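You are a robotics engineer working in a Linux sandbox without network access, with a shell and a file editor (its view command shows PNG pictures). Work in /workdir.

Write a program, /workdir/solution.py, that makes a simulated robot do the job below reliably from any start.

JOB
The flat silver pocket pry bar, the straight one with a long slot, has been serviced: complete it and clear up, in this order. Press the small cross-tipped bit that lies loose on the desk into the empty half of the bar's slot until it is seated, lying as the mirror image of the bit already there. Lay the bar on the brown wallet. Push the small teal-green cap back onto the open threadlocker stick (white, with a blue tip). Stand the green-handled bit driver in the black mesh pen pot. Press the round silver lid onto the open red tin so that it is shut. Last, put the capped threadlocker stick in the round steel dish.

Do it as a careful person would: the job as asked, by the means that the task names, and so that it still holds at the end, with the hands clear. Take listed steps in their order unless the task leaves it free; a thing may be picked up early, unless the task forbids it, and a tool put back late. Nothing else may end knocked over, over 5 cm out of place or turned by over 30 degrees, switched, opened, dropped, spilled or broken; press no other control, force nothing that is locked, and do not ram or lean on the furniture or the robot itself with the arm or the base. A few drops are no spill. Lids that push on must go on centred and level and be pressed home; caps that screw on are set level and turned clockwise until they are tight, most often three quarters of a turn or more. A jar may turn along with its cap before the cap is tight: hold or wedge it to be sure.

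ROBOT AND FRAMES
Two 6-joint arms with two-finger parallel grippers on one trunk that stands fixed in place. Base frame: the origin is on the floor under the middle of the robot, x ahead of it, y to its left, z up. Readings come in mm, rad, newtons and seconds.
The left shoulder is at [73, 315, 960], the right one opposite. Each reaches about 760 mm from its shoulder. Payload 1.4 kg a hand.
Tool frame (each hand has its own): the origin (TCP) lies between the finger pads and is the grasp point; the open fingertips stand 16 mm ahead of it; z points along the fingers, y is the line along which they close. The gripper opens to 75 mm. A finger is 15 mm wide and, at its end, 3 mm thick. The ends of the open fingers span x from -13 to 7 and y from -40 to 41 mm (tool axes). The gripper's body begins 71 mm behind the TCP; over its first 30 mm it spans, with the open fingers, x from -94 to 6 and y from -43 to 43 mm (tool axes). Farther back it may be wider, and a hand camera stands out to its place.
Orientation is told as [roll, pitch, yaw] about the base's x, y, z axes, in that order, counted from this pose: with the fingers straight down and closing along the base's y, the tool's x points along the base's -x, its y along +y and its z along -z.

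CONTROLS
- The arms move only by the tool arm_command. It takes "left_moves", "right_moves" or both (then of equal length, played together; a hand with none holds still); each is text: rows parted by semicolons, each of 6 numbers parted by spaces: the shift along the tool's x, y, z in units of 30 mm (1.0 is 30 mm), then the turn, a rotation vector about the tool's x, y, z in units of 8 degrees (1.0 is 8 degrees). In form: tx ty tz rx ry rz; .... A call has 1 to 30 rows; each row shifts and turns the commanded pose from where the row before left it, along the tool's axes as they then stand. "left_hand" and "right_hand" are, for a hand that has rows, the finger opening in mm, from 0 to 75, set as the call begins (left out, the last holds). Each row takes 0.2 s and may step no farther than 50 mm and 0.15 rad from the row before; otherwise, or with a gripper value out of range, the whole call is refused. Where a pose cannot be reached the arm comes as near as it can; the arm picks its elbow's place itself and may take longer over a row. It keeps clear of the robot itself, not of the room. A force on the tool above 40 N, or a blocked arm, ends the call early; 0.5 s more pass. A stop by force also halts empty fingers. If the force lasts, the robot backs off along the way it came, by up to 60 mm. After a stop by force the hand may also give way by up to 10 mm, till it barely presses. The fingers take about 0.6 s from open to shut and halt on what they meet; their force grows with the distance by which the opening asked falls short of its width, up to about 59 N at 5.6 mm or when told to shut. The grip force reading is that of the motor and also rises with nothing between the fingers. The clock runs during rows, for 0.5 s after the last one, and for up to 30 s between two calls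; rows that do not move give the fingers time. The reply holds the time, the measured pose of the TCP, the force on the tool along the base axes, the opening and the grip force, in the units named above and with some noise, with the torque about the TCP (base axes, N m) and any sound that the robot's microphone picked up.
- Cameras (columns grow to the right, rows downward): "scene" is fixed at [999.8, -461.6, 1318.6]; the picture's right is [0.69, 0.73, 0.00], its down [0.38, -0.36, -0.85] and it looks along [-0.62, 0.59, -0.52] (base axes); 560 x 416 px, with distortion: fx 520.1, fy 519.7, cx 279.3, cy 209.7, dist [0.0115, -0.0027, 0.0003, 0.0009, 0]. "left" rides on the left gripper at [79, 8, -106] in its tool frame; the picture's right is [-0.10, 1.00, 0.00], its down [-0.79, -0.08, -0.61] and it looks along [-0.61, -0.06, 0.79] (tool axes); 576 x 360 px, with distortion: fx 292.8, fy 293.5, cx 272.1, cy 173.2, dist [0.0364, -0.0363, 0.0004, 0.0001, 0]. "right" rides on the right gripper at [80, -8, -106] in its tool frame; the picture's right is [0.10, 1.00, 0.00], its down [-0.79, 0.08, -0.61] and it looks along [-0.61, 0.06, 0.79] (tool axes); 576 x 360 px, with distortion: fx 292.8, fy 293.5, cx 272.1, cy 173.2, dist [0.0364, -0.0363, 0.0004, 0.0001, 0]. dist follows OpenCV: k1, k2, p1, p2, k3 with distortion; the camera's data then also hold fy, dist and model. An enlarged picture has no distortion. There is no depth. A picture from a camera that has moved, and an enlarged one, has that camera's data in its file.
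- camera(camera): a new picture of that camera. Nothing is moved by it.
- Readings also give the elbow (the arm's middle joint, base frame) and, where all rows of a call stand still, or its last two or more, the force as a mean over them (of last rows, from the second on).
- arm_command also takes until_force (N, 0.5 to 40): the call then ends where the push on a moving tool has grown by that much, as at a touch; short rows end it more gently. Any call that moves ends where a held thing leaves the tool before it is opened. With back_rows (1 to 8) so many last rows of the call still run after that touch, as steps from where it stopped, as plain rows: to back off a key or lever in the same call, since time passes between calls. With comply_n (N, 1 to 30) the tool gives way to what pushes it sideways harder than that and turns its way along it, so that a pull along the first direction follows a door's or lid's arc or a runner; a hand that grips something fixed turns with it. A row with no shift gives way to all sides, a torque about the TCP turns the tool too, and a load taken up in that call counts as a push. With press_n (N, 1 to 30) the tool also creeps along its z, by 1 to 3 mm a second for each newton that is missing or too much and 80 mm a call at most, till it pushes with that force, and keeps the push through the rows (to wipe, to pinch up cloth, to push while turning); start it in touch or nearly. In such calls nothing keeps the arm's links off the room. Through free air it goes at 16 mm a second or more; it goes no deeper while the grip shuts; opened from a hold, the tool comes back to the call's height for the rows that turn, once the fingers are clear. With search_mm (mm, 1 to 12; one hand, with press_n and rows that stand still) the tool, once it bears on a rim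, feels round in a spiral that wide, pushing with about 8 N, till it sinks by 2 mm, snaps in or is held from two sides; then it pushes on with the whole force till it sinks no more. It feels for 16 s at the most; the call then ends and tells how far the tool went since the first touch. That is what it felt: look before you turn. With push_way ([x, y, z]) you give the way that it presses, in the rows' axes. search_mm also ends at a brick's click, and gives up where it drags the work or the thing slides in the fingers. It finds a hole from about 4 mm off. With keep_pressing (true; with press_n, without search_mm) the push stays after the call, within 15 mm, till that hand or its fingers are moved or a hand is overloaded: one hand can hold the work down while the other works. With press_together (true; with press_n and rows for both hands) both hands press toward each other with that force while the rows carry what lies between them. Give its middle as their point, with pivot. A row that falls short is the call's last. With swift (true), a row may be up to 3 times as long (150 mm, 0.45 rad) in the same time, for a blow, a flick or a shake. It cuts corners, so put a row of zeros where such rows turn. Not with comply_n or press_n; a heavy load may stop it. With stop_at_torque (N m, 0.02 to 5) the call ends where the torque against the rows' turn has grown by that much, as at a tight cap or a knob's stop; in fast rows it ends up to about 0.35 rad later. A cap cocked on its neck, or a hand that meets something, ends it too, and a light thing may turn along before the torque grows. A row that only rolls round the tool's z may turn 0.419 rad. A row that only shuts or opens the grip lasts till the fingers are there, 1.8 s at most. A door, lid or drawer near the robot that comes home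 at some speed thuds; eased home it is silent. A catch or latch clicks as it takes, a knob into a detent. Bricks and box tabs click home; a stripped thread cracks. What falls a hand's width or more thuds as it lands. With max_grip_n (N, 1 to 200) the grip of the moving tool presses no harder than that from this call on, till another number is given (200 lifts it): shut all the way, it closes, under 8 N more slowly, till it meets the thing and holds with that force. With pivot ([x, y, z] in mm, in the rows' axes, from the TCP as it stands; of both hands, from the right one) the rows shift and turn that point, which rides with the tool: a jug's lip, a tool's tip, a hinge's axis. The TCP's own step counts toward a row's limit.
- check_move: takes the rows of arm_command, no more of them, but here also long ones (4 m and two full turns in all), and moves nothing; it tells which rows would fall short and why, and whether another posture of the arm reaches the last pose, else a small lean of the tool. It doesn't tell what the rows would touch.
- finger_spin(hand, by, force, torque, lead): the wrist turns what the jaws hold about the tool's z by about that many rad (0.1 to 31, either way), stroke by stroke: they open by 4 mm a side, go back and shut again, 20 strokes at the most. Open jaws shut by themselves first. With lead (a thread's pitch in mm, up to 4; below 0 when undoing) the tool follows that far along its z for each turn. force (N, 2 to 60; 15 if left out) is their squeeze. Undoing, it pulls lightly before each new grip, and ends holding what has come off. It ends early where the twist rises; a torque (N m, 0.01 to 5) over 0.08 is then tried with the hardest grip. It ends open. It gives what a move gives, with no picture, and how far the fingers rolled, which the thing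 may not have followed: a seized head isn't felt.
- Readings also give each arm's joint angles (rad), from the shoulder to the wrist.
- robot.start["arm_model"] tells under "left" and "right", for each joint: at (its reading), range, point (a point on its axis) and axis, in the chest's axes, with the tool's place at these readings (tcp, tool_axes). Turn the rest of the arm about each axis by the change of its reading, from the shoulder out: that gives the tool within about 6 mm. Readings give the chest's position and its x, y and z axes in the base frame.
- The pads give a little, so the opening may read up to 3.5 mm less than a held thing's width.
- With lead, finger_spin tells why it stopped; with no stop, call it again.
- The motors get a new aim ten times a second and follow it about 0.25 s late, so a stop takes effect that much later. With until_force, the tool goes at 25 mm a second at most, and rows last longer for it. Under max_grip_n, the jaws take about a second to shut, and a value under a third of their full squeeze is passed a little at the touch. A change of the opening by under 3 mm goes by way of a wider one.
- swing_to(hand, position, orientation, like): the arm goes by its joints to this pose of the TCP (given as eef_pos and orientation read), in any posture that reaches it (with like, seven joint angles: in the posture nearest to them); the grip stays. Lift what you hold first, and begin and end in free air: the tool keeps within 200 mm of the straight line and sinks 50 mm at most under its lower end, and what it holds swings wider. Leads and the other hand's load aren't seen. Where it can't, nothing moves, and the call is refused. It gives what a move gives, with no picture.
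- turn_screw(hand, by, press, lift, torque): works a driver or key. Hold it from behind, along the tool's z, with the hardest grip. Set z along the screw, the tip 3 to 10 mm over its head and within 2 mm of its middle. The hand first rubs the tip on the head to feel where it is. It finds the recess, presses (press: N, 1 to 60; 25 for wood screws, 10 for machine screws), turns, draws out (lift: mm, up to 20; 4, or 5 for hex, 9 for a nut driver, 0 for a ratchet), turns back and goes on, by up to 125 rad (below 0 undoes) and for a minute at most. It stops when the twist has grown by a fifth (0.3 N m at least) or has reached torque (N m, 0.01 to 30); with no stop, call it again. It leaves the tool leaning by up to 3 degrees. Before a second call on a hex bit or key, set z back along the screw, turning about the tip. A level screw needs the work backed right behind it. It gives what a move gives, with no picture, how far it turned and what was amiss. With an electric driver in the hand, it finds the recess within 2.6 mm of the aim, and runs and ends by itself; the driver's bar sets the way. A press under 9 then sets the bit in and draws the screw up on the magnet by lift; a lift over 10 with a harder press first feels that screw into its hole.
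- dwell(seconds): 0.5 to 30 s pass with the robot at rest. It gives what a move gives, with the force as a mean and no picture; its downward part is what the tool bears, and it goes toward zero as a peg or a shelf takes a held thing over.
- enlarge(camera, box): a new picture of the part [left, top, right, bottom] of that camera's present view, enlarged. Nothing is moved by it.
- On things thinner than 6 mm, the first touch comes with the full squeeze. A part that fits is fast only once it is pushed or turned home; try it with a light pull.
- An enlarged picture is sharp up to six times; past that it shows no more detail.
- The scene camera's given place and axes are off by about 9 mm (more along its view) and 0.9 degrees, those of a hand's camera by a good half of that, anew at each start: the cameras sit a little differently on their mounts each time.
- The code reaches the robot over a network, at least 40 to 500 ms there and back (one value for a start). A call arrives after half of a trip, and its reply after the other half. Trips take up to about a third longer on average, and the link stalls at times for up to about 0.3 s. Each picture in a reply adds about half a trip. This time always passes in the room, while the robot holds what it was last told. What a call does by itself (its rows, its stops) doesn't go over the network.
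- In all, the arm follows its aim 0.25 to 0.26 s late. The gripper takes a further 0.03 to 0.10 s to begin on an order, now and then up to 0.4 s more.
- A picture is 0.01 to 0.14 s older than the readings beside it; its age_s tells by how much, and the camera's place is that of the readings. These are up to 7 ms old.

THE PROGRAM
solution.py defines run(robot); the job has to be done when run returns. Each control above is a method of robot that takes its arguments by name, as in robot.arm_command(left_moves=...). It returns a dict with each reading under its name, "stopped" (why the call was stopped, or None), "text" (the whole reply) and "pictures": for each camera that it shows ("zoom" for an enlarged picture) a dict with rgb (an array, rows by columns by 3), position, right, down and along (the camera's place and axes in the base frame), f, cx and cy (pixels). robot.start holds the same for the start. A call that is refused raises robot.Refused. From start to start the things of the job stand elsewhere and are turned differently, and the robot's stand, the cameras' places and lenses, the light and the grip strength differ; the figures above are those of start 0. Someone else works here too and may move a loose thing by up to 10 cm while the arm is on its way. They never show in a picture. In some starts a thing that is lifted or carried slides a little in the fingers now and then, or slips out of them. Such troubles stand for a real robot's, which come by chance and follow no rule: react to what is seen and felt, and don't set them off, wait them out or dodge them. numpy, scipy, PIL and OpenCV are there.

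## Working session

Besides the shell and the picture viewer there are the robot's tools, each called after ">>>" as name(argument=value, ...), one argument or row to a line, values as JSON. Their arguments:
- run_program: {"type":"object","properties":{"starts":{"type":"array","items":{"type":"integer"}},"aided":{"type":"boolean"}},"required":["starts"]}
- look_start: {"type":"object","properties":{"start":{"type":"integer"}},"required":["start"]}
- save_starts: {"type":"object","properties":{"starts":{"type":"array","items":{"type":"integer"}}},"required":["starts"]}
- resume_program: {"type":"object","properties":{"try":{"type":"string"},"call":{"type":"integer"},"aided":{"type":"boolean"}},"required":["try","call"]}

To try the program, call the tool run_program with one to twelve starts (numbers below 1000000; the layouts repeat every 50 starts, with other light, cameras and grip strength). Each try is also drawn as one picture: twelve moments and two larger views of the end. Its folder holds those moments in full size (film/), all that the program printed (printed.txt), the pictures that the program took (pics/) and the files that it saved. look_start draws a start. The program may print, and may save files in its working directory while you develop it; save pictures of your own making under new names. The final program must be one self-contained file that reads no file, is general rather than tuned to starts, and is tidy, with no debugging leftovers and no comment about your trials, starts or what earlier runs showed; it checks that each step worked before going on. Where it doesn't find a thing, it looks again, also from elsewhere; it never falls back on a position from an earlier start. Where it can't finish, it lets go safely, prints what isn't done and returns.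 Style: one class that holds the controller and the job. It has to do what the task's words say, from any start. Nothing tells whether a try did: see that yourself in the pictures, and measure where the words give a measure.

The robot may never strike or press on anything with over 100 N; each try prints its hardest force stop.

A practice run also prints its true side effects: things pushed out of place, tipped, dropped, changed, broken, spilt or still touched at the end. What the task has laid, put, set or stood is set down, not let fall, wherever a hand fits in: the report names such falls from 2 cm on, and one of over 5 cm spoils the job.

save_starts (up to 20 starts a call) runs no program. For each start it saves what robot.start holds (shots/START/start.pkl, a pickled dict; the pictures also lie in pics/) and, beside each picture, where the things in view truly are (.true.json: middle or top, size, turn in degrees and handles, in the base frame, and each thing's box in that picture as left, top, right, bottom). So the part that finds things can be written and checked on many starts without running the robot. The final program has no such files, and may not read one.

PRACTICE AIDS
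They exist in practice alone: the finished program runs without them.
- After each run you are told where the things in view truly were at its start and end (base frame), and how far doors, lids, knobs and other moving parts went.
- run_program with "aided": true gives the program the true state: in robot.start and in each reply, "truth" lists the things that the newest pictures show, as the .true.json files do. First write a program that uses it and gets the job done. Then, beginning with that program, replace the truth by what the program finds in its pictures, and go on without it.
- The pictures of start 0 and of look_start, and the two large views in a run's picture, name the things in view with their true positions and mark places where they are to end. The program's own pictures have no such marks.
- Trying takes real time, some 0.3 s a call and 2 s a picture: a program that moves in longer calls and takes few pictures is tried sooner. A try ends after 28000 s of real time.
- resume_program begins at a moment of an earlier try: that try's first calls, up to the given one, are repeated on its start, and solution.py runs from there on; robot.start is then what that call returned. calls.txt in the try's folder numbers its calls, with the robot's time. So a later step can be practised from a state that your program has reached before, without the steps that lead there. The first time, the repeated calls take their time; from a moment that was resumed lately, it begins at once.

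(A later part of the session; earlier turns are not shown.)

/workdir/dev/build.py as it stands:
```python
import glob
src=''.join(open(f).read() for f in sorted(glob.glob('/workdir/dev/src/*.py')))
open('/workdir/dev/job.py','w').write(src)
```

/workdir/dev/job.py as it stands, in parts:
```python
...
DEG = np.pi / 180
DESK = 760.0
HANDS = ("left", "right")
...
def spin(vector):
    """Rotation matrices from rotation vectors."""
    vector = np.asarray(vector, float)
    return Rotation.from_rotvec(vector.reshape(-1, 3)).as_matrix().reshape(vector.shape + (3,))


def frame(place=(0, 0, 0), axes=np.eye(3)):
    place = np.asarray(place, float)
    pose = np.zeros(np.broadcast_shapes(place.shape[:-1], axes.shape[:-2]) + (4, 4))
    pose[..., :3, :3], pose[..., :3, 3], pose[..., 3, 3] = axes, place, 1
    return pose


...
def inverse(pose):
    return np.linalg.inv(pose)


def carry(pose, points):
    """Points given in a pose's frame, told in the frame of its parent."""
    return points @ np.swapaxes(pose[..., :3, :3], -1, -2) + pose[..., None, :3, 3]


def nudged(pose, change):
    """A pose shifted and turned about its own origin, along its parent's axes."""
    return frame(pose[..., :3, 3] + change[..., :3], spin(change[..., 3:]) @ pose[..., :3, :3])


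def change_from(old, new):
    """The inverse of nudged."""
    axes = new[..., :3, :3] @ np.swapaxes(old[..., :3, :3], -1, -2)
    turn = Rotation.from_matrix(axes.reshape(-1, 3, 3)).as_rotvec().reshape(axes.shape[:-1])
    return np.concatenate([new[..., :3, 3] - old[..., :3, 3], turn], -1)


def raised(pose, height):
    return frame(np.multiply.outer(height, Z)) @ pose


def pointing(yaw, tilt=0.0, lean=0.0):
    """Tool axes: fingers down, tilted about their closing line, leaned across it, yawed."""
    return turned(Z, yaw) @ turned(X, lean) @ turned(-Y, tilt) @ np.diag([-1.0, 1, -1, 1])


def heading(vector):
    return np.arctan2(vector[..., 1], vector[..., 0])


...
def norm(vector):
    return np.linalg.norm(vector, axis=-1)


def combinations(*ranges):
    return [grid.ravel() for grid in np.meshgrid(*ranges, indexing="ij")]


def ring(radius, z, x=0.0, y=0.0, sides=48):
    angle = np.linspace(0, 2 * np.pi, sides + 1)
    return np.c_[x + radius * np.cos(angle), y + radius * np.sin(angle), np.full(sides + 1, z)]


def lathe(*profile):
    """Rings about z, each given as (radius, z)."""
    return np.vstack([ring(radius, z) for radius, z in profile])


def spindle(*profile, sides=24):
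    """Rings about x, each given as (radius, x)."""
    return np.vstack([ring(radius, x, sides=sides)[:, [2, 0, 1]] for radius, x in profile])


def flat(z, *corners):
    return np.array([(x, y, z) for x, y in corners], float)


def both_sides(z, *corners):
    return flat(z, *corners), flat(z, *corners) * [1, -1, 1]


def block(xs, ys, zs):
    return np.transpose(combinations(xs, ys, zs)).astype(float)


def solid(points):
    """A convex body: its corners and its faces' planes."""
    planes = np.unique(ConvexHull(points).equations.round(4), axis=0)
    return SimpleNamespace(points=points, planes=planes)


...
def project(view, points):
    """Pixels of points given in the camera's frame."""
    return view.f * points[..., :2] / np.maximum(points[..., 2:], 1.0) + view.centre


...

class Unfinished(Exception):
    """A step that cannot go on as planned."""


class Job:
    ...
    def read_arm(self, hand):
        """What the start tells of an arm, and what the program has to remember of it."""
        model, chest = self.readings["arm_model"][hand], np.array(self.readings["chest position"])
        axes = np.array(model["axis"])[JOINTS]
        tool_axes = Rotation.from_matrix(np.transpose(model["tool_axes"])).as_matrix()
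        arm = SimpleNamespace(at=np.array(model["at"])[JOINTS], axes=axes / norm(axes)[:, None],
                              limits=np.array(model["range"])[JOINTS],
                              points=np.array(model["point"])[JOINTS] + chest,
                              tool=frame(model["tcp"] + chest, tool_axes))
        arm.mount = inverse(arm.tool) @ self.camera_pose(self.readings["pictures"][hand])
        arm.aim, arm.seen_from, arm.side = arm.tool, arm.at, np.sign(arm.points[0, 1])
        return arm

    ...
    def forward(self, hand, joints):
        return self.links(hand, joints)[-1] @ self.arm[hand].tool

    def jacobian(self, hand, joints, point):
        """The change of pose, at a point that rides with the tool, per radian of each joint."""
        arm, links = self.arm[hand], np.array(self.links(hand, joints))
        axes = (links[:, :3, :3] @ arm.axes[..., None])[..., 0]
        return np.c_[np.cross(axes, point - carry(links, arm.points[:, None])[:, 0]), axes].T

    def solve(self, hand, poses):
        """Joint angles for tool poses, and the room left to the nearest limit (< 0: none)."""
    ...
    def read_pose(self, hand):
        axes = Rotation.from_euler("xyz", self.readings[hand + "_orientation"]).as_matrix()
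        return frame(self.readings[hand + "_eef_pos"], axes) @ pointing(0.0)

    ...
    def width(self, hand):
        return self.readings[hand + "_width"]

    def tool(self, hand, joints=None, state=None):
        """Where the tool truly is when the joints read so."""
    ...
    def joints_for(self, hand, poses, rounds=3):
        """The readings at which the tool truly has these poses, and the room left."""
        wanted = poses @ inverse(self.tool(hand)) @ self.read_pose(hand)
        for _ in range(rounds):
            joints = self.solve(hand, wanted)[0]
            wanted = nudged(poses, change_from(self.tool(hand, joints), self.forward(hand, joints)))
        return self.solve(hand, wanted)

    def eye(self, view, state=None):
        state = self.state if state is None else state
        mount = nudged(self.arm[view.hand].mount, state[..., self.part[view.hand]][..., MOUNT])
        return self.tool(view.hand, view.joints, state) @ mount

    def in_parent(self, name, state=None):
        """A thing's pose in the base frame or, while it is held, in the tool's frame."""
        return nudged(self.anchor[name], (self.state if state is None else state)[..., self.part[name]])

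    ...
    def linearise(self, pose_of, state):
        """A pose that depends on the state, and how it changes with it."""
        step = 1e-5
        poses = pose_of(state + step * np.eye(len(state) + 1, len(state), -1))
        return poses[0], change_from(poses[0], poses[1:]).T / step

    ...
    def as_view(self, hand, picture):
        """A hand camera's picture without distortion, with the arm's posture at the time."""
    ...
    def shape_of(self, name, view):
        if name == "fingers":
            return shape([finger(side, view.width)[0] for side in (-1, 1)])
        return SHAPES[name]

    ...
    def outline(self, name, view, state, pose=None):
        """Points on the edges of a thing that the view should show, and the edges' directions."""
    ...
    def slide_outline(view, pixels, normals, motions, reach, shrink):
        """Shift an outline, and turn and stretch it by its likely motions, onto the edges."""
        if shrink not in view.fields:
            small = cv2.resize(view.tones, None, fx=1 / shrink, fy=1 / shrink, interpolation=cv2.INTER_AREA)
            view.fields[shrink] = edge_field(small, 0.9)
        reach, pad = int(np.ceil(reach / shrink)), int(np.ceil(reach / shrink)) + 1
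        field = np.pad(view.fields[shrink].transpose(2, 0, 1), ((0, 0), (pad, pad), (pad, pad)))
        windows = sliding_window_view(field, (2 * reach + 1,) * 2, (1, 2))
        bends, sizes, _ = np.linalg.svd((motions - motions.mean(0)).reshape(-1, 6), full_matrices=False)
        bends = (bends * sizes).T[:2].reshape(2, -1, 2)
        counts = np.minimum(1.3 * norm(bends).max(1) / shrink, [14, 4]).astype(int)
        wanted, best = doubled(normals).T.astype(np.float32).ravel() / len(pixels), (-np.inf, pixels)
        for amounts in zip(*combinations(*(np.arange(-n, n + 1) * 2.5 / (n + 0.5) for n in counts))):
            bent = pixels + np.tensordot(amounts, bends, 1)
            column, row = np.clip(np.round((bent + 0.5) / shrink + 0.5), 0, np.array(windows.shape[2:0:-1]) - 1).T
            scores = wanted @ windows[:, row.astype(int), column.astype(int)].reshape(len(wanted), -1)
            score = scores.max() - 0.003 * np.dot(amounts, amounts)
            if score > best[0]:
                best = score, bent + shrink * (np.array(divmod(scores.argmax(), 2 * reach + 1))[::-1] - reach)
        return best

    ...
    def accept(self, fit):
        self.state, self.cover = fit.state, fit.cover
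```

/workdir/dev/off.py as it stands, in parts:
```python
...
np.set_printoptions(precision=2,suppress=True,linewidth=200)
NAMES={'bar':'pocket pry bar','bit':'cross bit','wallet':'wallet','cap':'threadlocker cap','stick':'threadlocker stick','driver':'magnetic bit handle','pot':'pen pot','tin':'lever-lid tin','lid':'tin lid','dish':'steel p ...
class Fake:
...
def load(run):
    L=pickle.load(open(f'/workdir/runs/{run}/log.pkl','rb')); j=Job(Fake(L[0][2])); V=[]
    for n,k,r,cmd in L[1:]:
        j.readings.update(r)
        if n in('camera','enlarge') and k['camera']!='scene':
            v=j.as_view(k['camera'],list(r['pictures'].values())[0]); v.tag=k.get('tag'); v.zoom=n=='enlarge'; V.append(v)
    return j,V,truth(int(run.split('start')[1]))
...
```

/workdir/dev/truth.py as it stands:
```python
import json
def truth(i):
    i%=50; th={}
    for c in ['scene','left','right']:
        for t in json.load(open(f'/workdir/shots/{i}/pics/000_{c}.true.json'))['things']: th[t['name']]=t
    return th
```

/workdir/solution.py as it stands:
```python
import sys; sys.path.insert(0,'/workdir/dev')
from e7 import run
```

View /workdir/view/m.png

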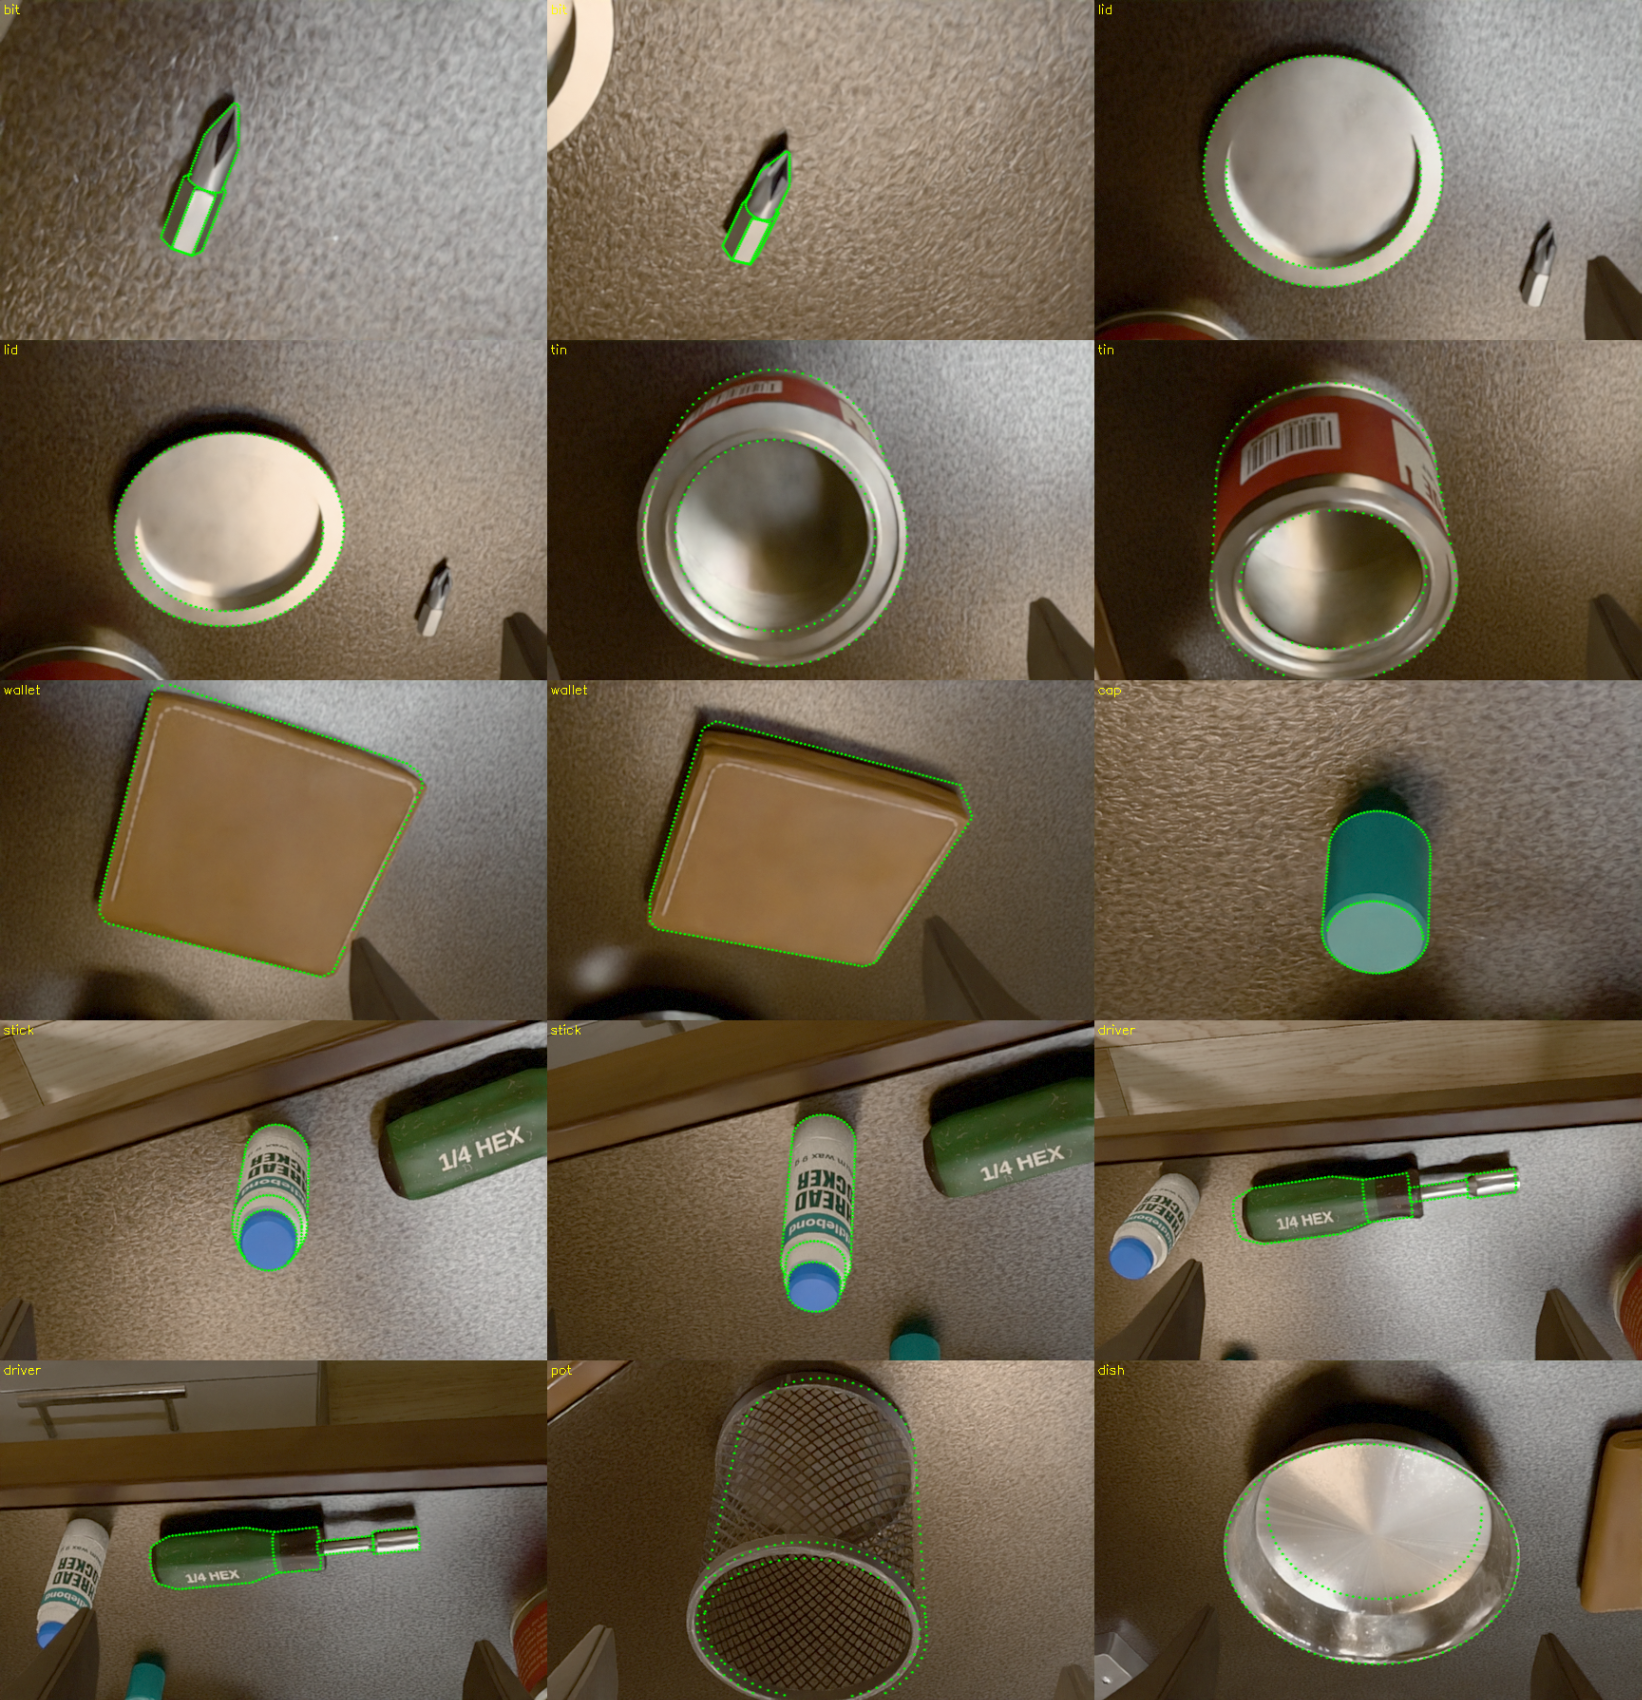

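```bash
cd /workdir/dev; cat > src/20_shapes.py <<'E'
# ---------------------------------------------------------------- the things

def shape(solids, lines=(), near=(), far=(), grain=0.5, silhouette=True, hollow=False, radius=0):
    """Convex bodies and the lines that show on them; of some rings only one half shows."""
    points = np.vstack(solids)
    return SimpleNamespace(
        solids=[solid(s) for s in solids], grain=grain, silhouette=silhouette, hollow=hollow,
        lines=[(line, half) for group, half in ((lines, 0), (near, 1), (far, -1)) for line in group],
        points=points, radius=radius, top=points[:, 2].max(),
        middle=(points.min(0) + points.max(0)) / 2, half=np.ptp(points, axis=0) / 2)


def finger(side, width):
    """One finger in three pieces, its end first, in the tool's frame."""
    def section(z, back, thickness):
        return block([back, 7.0], side * (width / 2 + np.array([0, thickness])), [z])
    sections = [section(16, -4.2, 2.7), section(-4, -22, 6.0), section(-14, -31, 7.7),
                section(-71, -94, 26)]
    return [np.vstack(pair) for pair in zip(sections, sections[1:])]


def hand_points(width):
    """Points all over the fingers, the gripper's body, the camera and the wrist."""
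    edges = [np.linspace(piece[:4], piece[4:], count).reshape(-1, 3)
             for side in (-1, 1) for piece, count in zip(finger(side, width), (4, 2, 5))]
    return np.vstack([*edges, block([-94, -60, -26, 8], [-48, -24, 0, 24, 48], [-71, -101]),
                      block([40, 68, 88, 108], [-28, 0, 28], [-98, -138]),
                      *(ring(42, z, -44, sides=8) for z in (-140, -180, -220, -260))])


PALM = block([-94, 8], [-50, 50], [-101, -68])
FINGERTIP = np.array([1.4, 0, 16.0])

# Each thing as it rests on the desk, with its origin under its middle. The bar's x points to
# its prying end; that of the bit and the driver points to the tip.
SHAPES = {
    "bar": shape(
        [np.vstack([block([-78, 63], [-9, 9], [0, 7]), block([78], [-9, 9], [0, 0.8]),
                    block([-78, 47.5], [-9, 9], [9.5])])],
        [ring(4.1, 9.8, 48.8, sides=16), ring(4.1, 9.8, -36.5, 0.9, sides=16),
         ring(4.1, 9.8, -61.3, sides=16), ring(4, 9.5, -52.9, sides=6),
         *both_sides(7.2, (53, 8.8), (62.7, 8.8), (62.7, 0)),
         *both_sides(9.5, (-30.9, 0), (-30.9, 2.2), (-24, 2.2), (-24, 4), (-21.7, 6.3), (34.3, 6.3),
                     (36.6, 4), (36.6, 2.2), (43.3, 2.2), (43.3, 0)),
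         *both_sides(9.5, (-48, 8.8), (-77.7, 8.8), (-77.7, 2.5), (-67.4, 2.5), (-67.4, 0)),
         flat(9.5, (-48, 8.8), (47, 8.8)), flat(9.5, (47, -8.8), (-30.5, -8.8), (-40.3, -3))],
        silhouette=False),
    "bit": shape(
        [spindle((3.67, -12.5), (3.67, -1.3), sides=6) + 3.18 * Z,
         spindle((3.0, -1.3), (3.0, 6), (0.5, 12.5)) + 3.18 * Z],
        both_sides(6.36, (-12.5, 0), (-12.5, 1.83), (-1.3, 1.83), (-1.3, 0)), grain=0.25),
    "wallet": shape(
        [np.vstack([block([-54.5, 54.5], [-42, 42], [2, 16]), block([-51, 51], [-46, 46], [2, 16]),
                    block([-51, 51], [-42, 42], [0, 18])])], grain=1),
    "cap": shape([lathe((10, 0), (10, 23), (9, 24))], near=[ring(9, 24)], grain=0.4, radius=10),
    "stick": shape([lathe((7.4, 62.8), (7.4, 67.3), (6.7, 68)), lathe((8.6, 55.6), (8.6, 62.8)),
                    lathe((10, 0), (10, 55.6))], grain=0.4, radius=10),
    "driver": shape(
        [spindle((9, -59), (12.2, -52), (12.3, -17), (9, -3)) + 11.5 * Z,
         spindle((9, -3), (10, 17)) + 11.5 * Z, spindle((3.1, 17), (3.1, 41)) + 11.5 * Z,
         spindle((4.9, 41), (4.9, 61)) + 11.5 * Z]),
    "pot": shape([lathe((39, 0), (40, 97))], near=[ring(38, 98), ring(40, 93)], far=[ring(38, 94)],
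                 grain=1, hollow=True, radius=40),
    "tin": shape([lathe((36.5, 0), (36.5, 56.5))], near=[ring(28.1, 52.5)], far=[ring(28.3, 49)],
                 hollow=True, radius=36.5),
    "lid": shape([lathe((34, 6.2), (34, 7))], far=[ring(27.7, 7)], radius=34),
    "dish": shape([lathe((64, 0), (73, 42))], [ring(73, 41.5)], far=[ring(64, 1.5)],
                  grain=1, silhouette=False, hollow=True, radius=73),
}
SEAT = frame([23.6, 0, 2.7], spin(np.pi * Z))

E
cat > src/50_move.py <<'E'
    # ------------------------------------------------------------ moving

    def call(self, control, **arguments):
        reply = getattr(self.robot, control)(**arguments)
        self.readings.update(reply)
        return reply

    def play(self, hand, path, **options):
        """Command these joint angles one after the other, in rows that are short enough."""
        arm, rows = self.arm[hand], []
        for goal in path:
            start = self.solve(hand, arm.aim)[0]
            way = change_from(arm.aim, self.forward(hand, goal))
            count = int(max(norm(way[:3]) / 42, norm(way[3:]) / 0.13)) + 1
            for pose in self.forward(hand, np.linspace(start, goal, count + 1)[1:]):
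                step = change_from(np.eye(4), inverse(arm.aim) @ pose) / ROW_UNITS
                rows.append(" ".join(f"{value:.5f}" for value in step))
                arm.aim = pose
        for first in range(0, len(rows), 30):
            moves = {hand + "_moves": ";".join(rows[first:first + 30])}
            stopped = self.call("arm_command", **moves, **options)["stopped"]
            if stopped:
                arm.aim = self.read_pose(hand)
                raise Setback(f"the {hand} arm was stopped: {stopped}")

    def follow(self, hand, route, pace):
        """Go along a route of joint angles, easing in and out, and lead the joints' friction."""
        route = np.vstack([self.joints(hand), route])
        poses = self.forward(hand, route)
        legs = change_from(poses[:-1], poses[1:])
        way = np.r_[0, np.cumsum(np.maximum(norm(legs[:, :3]), 300 * norm(legs[:, 3:])) + 1e-6)]
        count = int(way[-1] / pace) + 3
        marks = np.cumsum(np.minimum(np.minimum(np.arange(1, count + 1), np.arange(count, 0, -1)), 2.5))
        path = np.transpose([np.interp(marks / marks[-1] * way[-1], way, angles) for angles in route.T])
        lead, path = np.zeros(6), np.vstack([route[0], path])
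        for row, step in zip(path[1:], np.diff(path, axis=0)):
            lead = np.clip(lead + 4 * step, -SLIDING, SLIDING)
            row += lead
        self.play(hand, [*path[1:], path[-1]])

    def slide(self, hand, pose, pace=12):
        """Move the tool in a straight line."""
        start = self.tool(hand)
        poses = nudged(start, np.linspace(0, 1, 7)[1:, None] * change_from(start, pose))
        self.follow(hand, self.joints_for(hand, poses)[0], pace)

    def travel(self, hand, pose):
        """Move the tool by its joints, lifted as far as needed to pass over everything."""
        start, goal = self.joints(hand), self.joints_for(hand, pose)[0]
        best = -np.inf, None
        for lift in np.arange(0, 41, 5) * DEG:
            ends = [np.r_[q[0], max(q[1] - lift, self.arm[hand].limits[1, 0] + 0.05), q[2:]]
                    for q in (start, goal)]
            route = np.vstack([np.linspace(start, ends[0], 5)[1:], np.linspace(*ends, 25)[1:],
                               np.linspace(ends[1], goal, 5)[1:]])
            poses = self.tool(hand, route)
            gaps = self.clearance(poses, self.body(hand))
            away = np.minimum(*(norm(poses[:, :3, 3] - end[:3, 3]) for end in (self.tool(hand), pose)))
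            spare = np.min(gaps - np.minimum(0.3 * away, 25))
            best = max(best, (min(spare, 0), route), key=lambda option: option[0])
            if spare >= 0:
                break
        self.follow(hand, best[1], 30 if self.held(hand) else 38)

    def correction(self, hand, pose, within):
        """The step of as few joints as possible toward a pose, and how far off the tool is.

        Joints stick and then jump, so each one that moves adds an error of its own.
        """
        joints = self.joints(hand)
        slopes = self.jacobian(hand, joints, carry(pose, FINGERTIP)[0]) / within[:, None]
        miss = slopes @ (self.joints_for(hand, pose)[0] - joints)
        best = np.inf, None
        for used in np.transpose(combinations(*[[False, True]] * 6))[1:]:
            step = np.zeros(6)
            step[used] = np.linalg.lstsq(slopes[:, used], miss, rcond=1e-3)[0]
            expected = np.sum((miss - slopes @ step) ** 2) + np.sum((slopes * JUMP * used) ** 2)
            best = min(best, (expected, step), key=lambda option: option[0])
        return best[1], norm(miss)

    def settle(self, hand, pose, across=0.8, height=1.5, angle=1.5 * DEG):
        """Jog the joints until the fingertips are within these distances of a pose."""
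        arm = self.arm[hand]
        for _ in range(14):
            step, miss = self.correction(hand, pose, np.r_[across, across, height, np.full(3, angle)])
            if miss < 1:
                return True
            before, sense = self.joints(hand), np.sign(step)
            goal = before + step
            jog = before + sense * np.maximum(abs(step) + SLIDING, arm.jog + abs(step))
            self.play(hand, [jog, goal + sense * SLIDING * np.clip(abs(step) / STICKING, 0, 1), goal, goal])
            short = (goal - self.joints(hand)) * sense
            arm.jog = np.clip(arm.jog + 0.5 * np.clip(short, -0.3 * DEG, 0.3 * DEG), SLIDING, 2 * STICKING)
        return False

    def grip(self, hand, width, **options):
        self.arm[hand].opening = width
        self.play(hand, [self.solve(hand, self.arm[hand].aim)[0]], **{hand + "_hand": float(width)}, **options)

    # ------------------------------------------------------------ planning

    def held(self, hand):
        return [name for name, holder in self.holder.items() if holder == hand]

    def body(self, hand):
        """Points on the hand and on what it holds."""
        return np.vstack([hand_points(self.width(hand))]
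                         + [carry(self.in_parent(name), hull_points(SHAPES[name])) for name in self.held(hand)])

    def clearance(self, poses, points, ignore=()):
        """The least distance from points that ride with each pose to the desk and what rests there."""
        spots = carry(poses, points)
        gap = np.full(len(poses), 99.0) if "desk" in ignore else spots[..., 2].min(1) - DESK
        for name in set(self.anchor) - set(self.holder) - set(ignore):
            form = SHAPES[name]
            local = carry(inverse(self.pose(name)), spots)
            outside = abs(local - form.middle) - form.half
            beside = norm(np.maximum(outside[..., :2], 0)) + np.minimum(outside[..., :2].max(-1), 0)
            if form.radius:
                beside = norm(local[..., :2]) - form.radius
            if name in WALLS:
                beside = np.maximum(beside, -beside - WALLS[name])
            distance = np.hypot(np.maximum(beside, 0), np.maximum(outside[..., 2], 0))
            gap = np.minimum(gap, (distance + np.minimum(np.maximum(beside, outside[..., 2]), 0)).min(1))
        return gap

    def rate(self, hand, poses, points, ignore=(), rise=30):
        """What it costs to come down to each pose: high near a limit or a thing, else about 0."""
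        cost = np.full(len(poses), np.inf)
        room = self.solve(hand, poses @ inverse(self.tool(hand)) @ self.read_pose(hand))[1]
        near = np.flatnonzero(room > -0.15)
        if len(near):
            room = np.minimum(*(self.joints_for(hand, raised(poses[near], z), 1)[1] for z in (0, rise)))
            near, room = near[room > 0.01], room[room > 0.01]
        if len(near):
            high = points[:, 2] < -20
            gap = np.minimum.reduce(
                [self.clearance(raised(poses[near], z), points, (*ignore, "desk")) for z in (0, rise / 2)]
                + [carry(poses[near], points[high])[..., 2].min(1) - DESK])
            cost[near] = np.where(gap > 2, 0.06 / (room + 0.02) + 12 / np.maximum(gap, 2), np.inf)
        return cost

E
python - <<'E'
s=open('/workdir/dev/src/30_model.py').read()
s=s.replace('''class Unfinished(Exception):
    """A step that cannot go on as planned."""
''','''# The joints: how far a command has to lead them to break loose and to keep them going, how
# much one jog scatters, and their stiffness in N mm per rad.
STICKING = np.array([0.4, 1.0, 0.8, 0.55, 0.5, 0.6]) * DEG
SLIDING = np.array([0.15, 0.6, 0.45, 0.35, 0.3, 0.25]) * DEG
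JUMP = np.array([0.1, 0.16, 0.16, 0.13, 0.13, 0.2]) * DEG
STIFFNESS = np.array([80, 80, 80, 10, 10, 10]) * 1000.0
ROW_UNITS = np.r_[np.full(3, 30.0), np.full(3, 8 * DEG)]


class Setback(Exception):
    """A step that did not go as planned."""
''')
s=s.replace('''        arm.aim, arm.seen_from, arm.side = arm.tool, arm.at, np.sign(arm.points[0, 1])
''','''        picture = self.readings["pictures"][hand]
        arm.lens = SimpleNamespace(f=picture["f"], centre=np.array([picture["cx"], picture["cy"]]),
                                   size=np.array(picture["rgb"].shape[1::-1]))
        arm.aim, arm.seen_from, arm.side = arm.tool, arm.at, np.sign(arm.points[0, 1])
        arm.opening, arm.jog = 75.0, (STICKING + SLIDING) / 2
''')
s=s.replace('''        return self.readings[hand + "_width"]
''','''        """The opening of the fingers; free ones are where they were sent."""
        reading, asked = self.readings[hand + "_width"], self.arm[hand].opening
        return asked if abs(reading - asked) < 0.8 else reading
''')
open('/workdir/dev/src/30_model.py','w').write(s)
s=open('/workdir/dev/src/20_shapes.py').read()
s=s.replace('''PALM = ''','''def hull_points(form):
    """A few points that span a thing."""
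    if form.radius:
        return np.vstack([ring(form.radius, z, sides=10) for z in np.linspace(0, form.top, 3)])
    return form.middle + form.half * block(np.linspace(-1, 1, 9), [-1, 1], [-1, 1])


PALM = ''').replace("SEAT = ",'WALLS = {"pot": 3, "dish": 9}\nSEAT = ')
open('/workdir/dev/src/20_shapes.py','w').write(s)
E
sed -n 1,12p src/30_model.py; grep -n "ARM_SPREAD =" -B4 -A8 job.py | head -30
```

```text
# The joints: how far a command has to lead them to break loose and to keep them going, how
# much one jog scatters, and their stiffness in N mm per rad.
STICKING = np.array([0.4, 1.0, 0.8, 0.55, 0.5, 0.6]) * DEG
SLIDING = np.array([0.15, 0.6, 0.45, 0.35, 0.3, 0.25]) * DEG
JUMP = np.array([0.1, 0.16, 0.16, 0.13, 0.13, 0.2]) * DEG
STIFFNESS = np.array([80, 80, 80, 10, 10, 10]) * 1000.0
ROW_UNITS = np.r_[np.full(3, 30.0), np.full(3, 8 * DEG)]


class Setback(Exception):
    """A step that did not go as planned."""

217-
218-# The state of the filter. For each arm: offsets and gravity flex of the joints, the pose of
219-# its foot and of its camera, and a small error that belongs to the present posture alone.
220-OFFSET, FLEX, FOOT, MOUNT, LOCAL = (slice(k, k + 6) for k in range(0, 30, 6))
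221:ARM_SPREAD = np.r_[np.array([0.8, 1.2, 1.5, 3.5, 1.3, 2.2]) * DEG,
222-                   np.array([0, 0.05, 0.15, 0.25, 0.3, 0]) * DEG,
223-                   14, 4, 5, 0.5 * DEG, 0.8 * DEG, 0,
224-                   5, 5, 5, np.full(3, 0.5 * DEG),
225-                   np.full(3, 0.6), np.full(3, 0.15 * DEG)]
226-USUAL_FLEX = np.array([0, 0.06, 0.0, 0.35, 0.75, 0]) * DEG
227-LYING = np.r_[25, 25, 0.1, 0.2 * DEG, 0.2 * DEG, 0.3]
228-
229-
```

```bash
cd /workdir/dev; { sed -n 218,227p job.py; echo; cat src/30_model.py; } > /tmp/x && mv /tmp/x src/30_model.py
cat > src/60_look.py <<'E'
    # ------------------------------------------------------------ looking

    def picture(self, hand, *names):
        """A view from a hand's camera: all of it, or enlarged on these things."""
        if not names:
            return self.as_view(hand, self.call("camera", camera=hand)["pictures"][hand])
        lens = self.arm[hand].lens
        here = SimpleNamespace(hand=hand, joints=self.joints(hand), width=self.width(hand))
        corners = []
        for name in names:
            seen, slopes = self.linearise(
                lambda states: inverse(self.eye(here, states)) @ self.pose(name, states, here), self.state)
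            points = carry(seen, self.shape_of(name, here).points)
            points = points[inverse(self.arm[hand].mount)[2, :3] @ np.zeros(3) + points[:, 2] > 40]
            margin = 5 + 2 * np.sqrt(np.trace((slopes @ self.cover @ slopes.T)[:2, :2]))
            corners += [project(lens, points + [side, side, 0]) for side in (-margin, margin)]
        low, high = np.vstack(corners).min(0), np.vstack(corners).max(0)
        size = lens.size * np.clip(((high - low) / lens.size).max(), 1 / 6, 1)
        low = np.clip((low + high - size) / 2, 0, lens.size - size)
        box = [round(value) for value in np.r_[low, low + size]]
        return self.as_view(hand, self.call("enlarge", camera=hand, box=box)["pictures"]["zoom"])

    def track(self, name, view):
        """Fit a thing to a view, and take the result if it is convincing."""
        fit = self.match(name, view)
        good = fit is not None and fit.score > 0.4 and fit.quality > 0.35 and fit.surprise < 30
        if good:
            self.accept(fit)
        return good

    def overlook(self, hand, place, distance=330, roll=0.0):
        """Bring a hand's camera to look down on a place on the desk."""
        arm, target = self.arm[hand], np.r_[place[:2], DESK]
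        yaw, tilt, far = combinations(np.arange(-60, 61, 15) * DEG, np.arange(-20, 51, 5) * DEG, [1, 0.85, 1.15, 1.3])
        axes = pointing(heading(target - arm.points[0]) + roll + yaw, tilt)[:, :3, :3]
        camera = target - distance * far[:, None] * (axes @ [-0.37, 0, 0.93])
        poses = frame(camera - axes @ arm.mount[:3, 3], axes)
        cost = self.rate(hand, poses, self.body(hand), rise=0) + abs(yaw) + 2 * abs(tilt) + 2 * abs(far - 1)
        cost[carry(poses, self.body(hand))[..., 2].min(1) < DESK + 135] = np.inf
        if np.isinf(cost.min()):
            raise Setback(f"the {hand} hand cannot look at {target.round()}")
        self.travel(hand, poses[cost.argmin()])

    def park(self, hand):
        """Lift a hand and swing it out to its own side."""
        arm = self.arm[hand]
        swing = arm.at[0] + arm.axes[0, 2] * (0.6 * arm.side - heading(arm.tool[:3, 3] - arm.points[0]))
        self.travel(hand, self.tool(hand, np.r_[swing, arm.at[1] - 0.2, arm.at[2:]]))

    def survey(self, hand):
        """Pictures of the part of the desk that a hand can reach."""
        arm, views = self.arm[hand], []
        for x, y, roll in SURVEY:
            self.overlook(hand, (x, y * arm.side), roll=roll * arm.side * DEG)
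            views.append(self.picture(hand))
        return views

E
cat >> src/20_shapes.py <<'E'
SURVEY = [(400, 340, 0), (640, 300, 25), (620, 40, -20), (380, 70, 15)]

E
cat > devjob.py <<'E'
"""dev subclass: logging"""
import sys; sys.path.insert(0,'/workdir/dev')
import importlib.util, pickle, traceback, time, os, shutil
import numpy as np, cv2
import glob
src=''.join(open(f).read() for f in sorted(glob.glob('/workdir/dev/src/*.py')))
open('job_used.py','w').write(src)
spec=importlib.util.spec_from_file_location('job',os.path.abspath('job_used.py')); job=importlib.util.module_from_spec(spec); sys.modules['job']=job; spec.loader.exec_module(job)
from job import *
np.set_printoptions(precision=2,suppress=True,linewidth=200)
NAMES={'bar':'pocket pry bar','bit':'cross bit','wallet':'wallet','cap':'threadlocker cap','stick':'threadlocker stick','driver':'magnetic bit handle','pot':'pen pot','tin':'lever-lid tin','lid':'tin lid','dish':'steel parts dish'}
class Dev(Job):
    def __init__(s,robot):
        s.log=[('start',{},dict(robot.start),None)]; s.out=open('out.txt','w',buffering=1); s.T={t['name']:t for t in robot.start.get('truth',[])}; s.n=0; s.last_view=None
        super().__init__(robot)
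    def say(s,*a): print('%3d %5.0f'%(len(s.log)-1,s.readings['clock']),*a,file=s.out)
    def call(s,control,**k):
        r=super().call(control,**k)
        for t in r.get('truth',[]): s.T[t['name']]=t
        s.log.append((control,k,r,{h:s.arm[h].aim.copy() for h in HANDS}))
        if r.get('stopped'): s.say('STOP',r['text'][:300])
        t=r.get('text','')
        for w in ('sound','click','thud','heard'):
            if w in t: s.say('SOUND',[l for l in t.split('\n') if w in l]); break
        return r
    def true(s,n):
        t=s.T.get(NAMES[n]); return t and (t['centre'],t['yaw'],t['tilt'])
    def true_pose(s,n):
        t=s.T[NAMES[n]]; return frame([*t['centre'][:2],t['foot_top_z'][0]],spin(Z*(t['yaw']+(180 if n=='bit' else 0))*DEG))
    def match(s,name,view,*a,**k):
        f=super().match(name,view,*a,**k)
        if f is None: s.say('match',name,'not in view'); return f
        msg='%s sc%.2f q%.2f sh%.2f su%.0f'%(name,f.score,f.quality,f.share,f.surprise)
        e=''
        if name!='fingers':
            P=s.pose(name,f.state,view); c=carry(P,SHAPES[name].middle if name!='bar' else np.array([0,0,3.5]))[0]
            if name=='lid': c=carry(P,np.array([0,0,3.5]))[0]
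            e='est %s yaw %.1f tilt %.1f true %s'%(c.round(1),heading(P[:3,0])/DEG,np.arccos(min(1,P[2,2]))/DEG,s.true(name))
        s.say('match',view.hand,'f%.0f'%view.f,msg,e)
        if not hasattr(view,'im'):
            view.im=(255*(view.rgb[:,:,::-1]/255)**.7).astype(np.uint8); view.k=len(s.log)-1; view.rows=0
        p,d,_=s.outline(name,view,f.state)
        if len(p):
            for a in project(view,carry(inverse(s.eye(view,f.state))@s.pose(name,f.state,view),p)): cv2.circle(view.im,(int(a[0]*16),int(a[1]*16)),10,(0,255,0) if view.rows%2==0 else (255,0,255),-1,cv2.LINE_AA,4)
        view.rows+=1; cv2.putText(view.im,msg,(3,14+14*view.rows),0,0.42,(0,255,255),1); os.makedirs('ov',exist_ok=True); cv2.imwrite('ov/%03d.jpg'%view.k,view.im)
        return f
    def settle(s,hand,pose,*a,**k):
        n=len(s.log); e0=change_from(s.tool(hand),pose); r=super().settle(hand,pose,*a,**k); e=change_from(s.tool(hand),pose)
        s.say('settle',hand,r,len(s.log)-n,'from',e0[:3],'to',e[:3],e[3:]/DEG,'jog',s.arm[hand].jog/DEG); return r
    def save(s):
        pickle.dump(s.log,open('log.pkl','wb'))
        pickle.dump({k:getattr(s,k) for k in('state','cover','anchor','holder')},open('state.pkl','wb'))
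def runner(fn,cls=Dev):
    def run(robot):
        d=cls(robot)
        try: fn(d)
        except Exception as e:
            d.say(traceback.format_exc()); print('FAILED',repr(e)[:150])
        finally: d.save()
    return run
E
cat > e8.py <<'E'
from devjob import *
def main(d):
    for h in HANDS: d.follow(h,[d.arm[h].at-[0,.2,0,0,0,0]],30); d.park(h)
    for h in HANDS:
        for v in d.survey(h): d.track('fingers',v)
        d.park(h)
run=runner(main)
E
echo "import sys; sys.path.insert(0,'/workdir/dev')
from e8 import run" > ../solution.py
cat > t6.py <<'E'
from off import *
import time
j,V,T=load('005_start5')
for h in HANDS: print(j.arm[h].at, j.arm[h].limits.T)
j.readings.update(pickle.load(open('/workdir/runs/005_start5/log.pkl','rb'))[0][2])
class R:
    def arm_command(s,**k):
        h=[h for h in HANDS if h+'_moves' in k][0]; A=j.arm[h].aim
        o=Rotation.from_matrix((A@pointing(0.))[:3,:3]).as_euler('xyz'); print(h,len(k[h+'_moves'].split(';')),A[:3,3],o/DEG)
        return {'stopped':None,h+'_eef_pos':A[:3,3],h+'_orientation':o}
j.robot=R(); t=time.time()
for h in HANDS:
    j.follow(h,[j.arm[h].at-[0,.2,0,0,0,0]],30); j.park(h)
    for x,y,r in SURVEY: j.overlook(h,(x,y*j.arm[h].side),roll=r*j.arm[h].side*DEG)
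print(time.time()-t)
E
python t6.py
```

```text
[ 0.    0.47  1.63  1.04  1.57 -0.  ] [[-2.58 -1.54  0.03 -1.54  0.03 -2.06]
 [ 3.02  2.06  3.05  1.54  3.11  2.06]]
[ 0.01  0.47  1.63  1.04  1.58 -0.  ] [[-2.58 -1.54  0.03 -1.54  0.03 -2.06]
 [ 3.02  2.06  3.05  1.54  3.11  2.06]]
left 6 [405.76 298.   950.88] [ -0.41 -12.22  -0.27]
left 9 [345.04 497.58 948.02] [  0.16 -11.21  34.16]
left 8 [358.6  325.47 967.26] [-0.33 -1.21  6.79]
left 9 [548.67 246.04 937.06] [ -0.43 -21.21  25.36]
left 13 [537.58 109.02 937.1 ] [ -0.01 -20.66 -45.42]
left 9 [334.03  79.79 965.52] [  0.17  -0.49 -20.61]
right 6 [ 407.28 -299.73  952.04] [ -0.52 -12.43   0.67]
right 9 [ 344.68 -495.14  946.16] [ -0.31 -10.76 -34.28]
right 8 [ 358.81 -325.26  967.29] [ 0.33 -1.2  -6.82]
right 9 [ 548.9  -245.9   937.15] [  0.42 -21.2  -25.38]
right 13 [ 537.53 -108.71  937.19] [  0.02 -20.65  45.4 ]
right 9 [334.12 -79.52 965.55] [-0.17 -0.48 20.59]
0.29639315605163574
```

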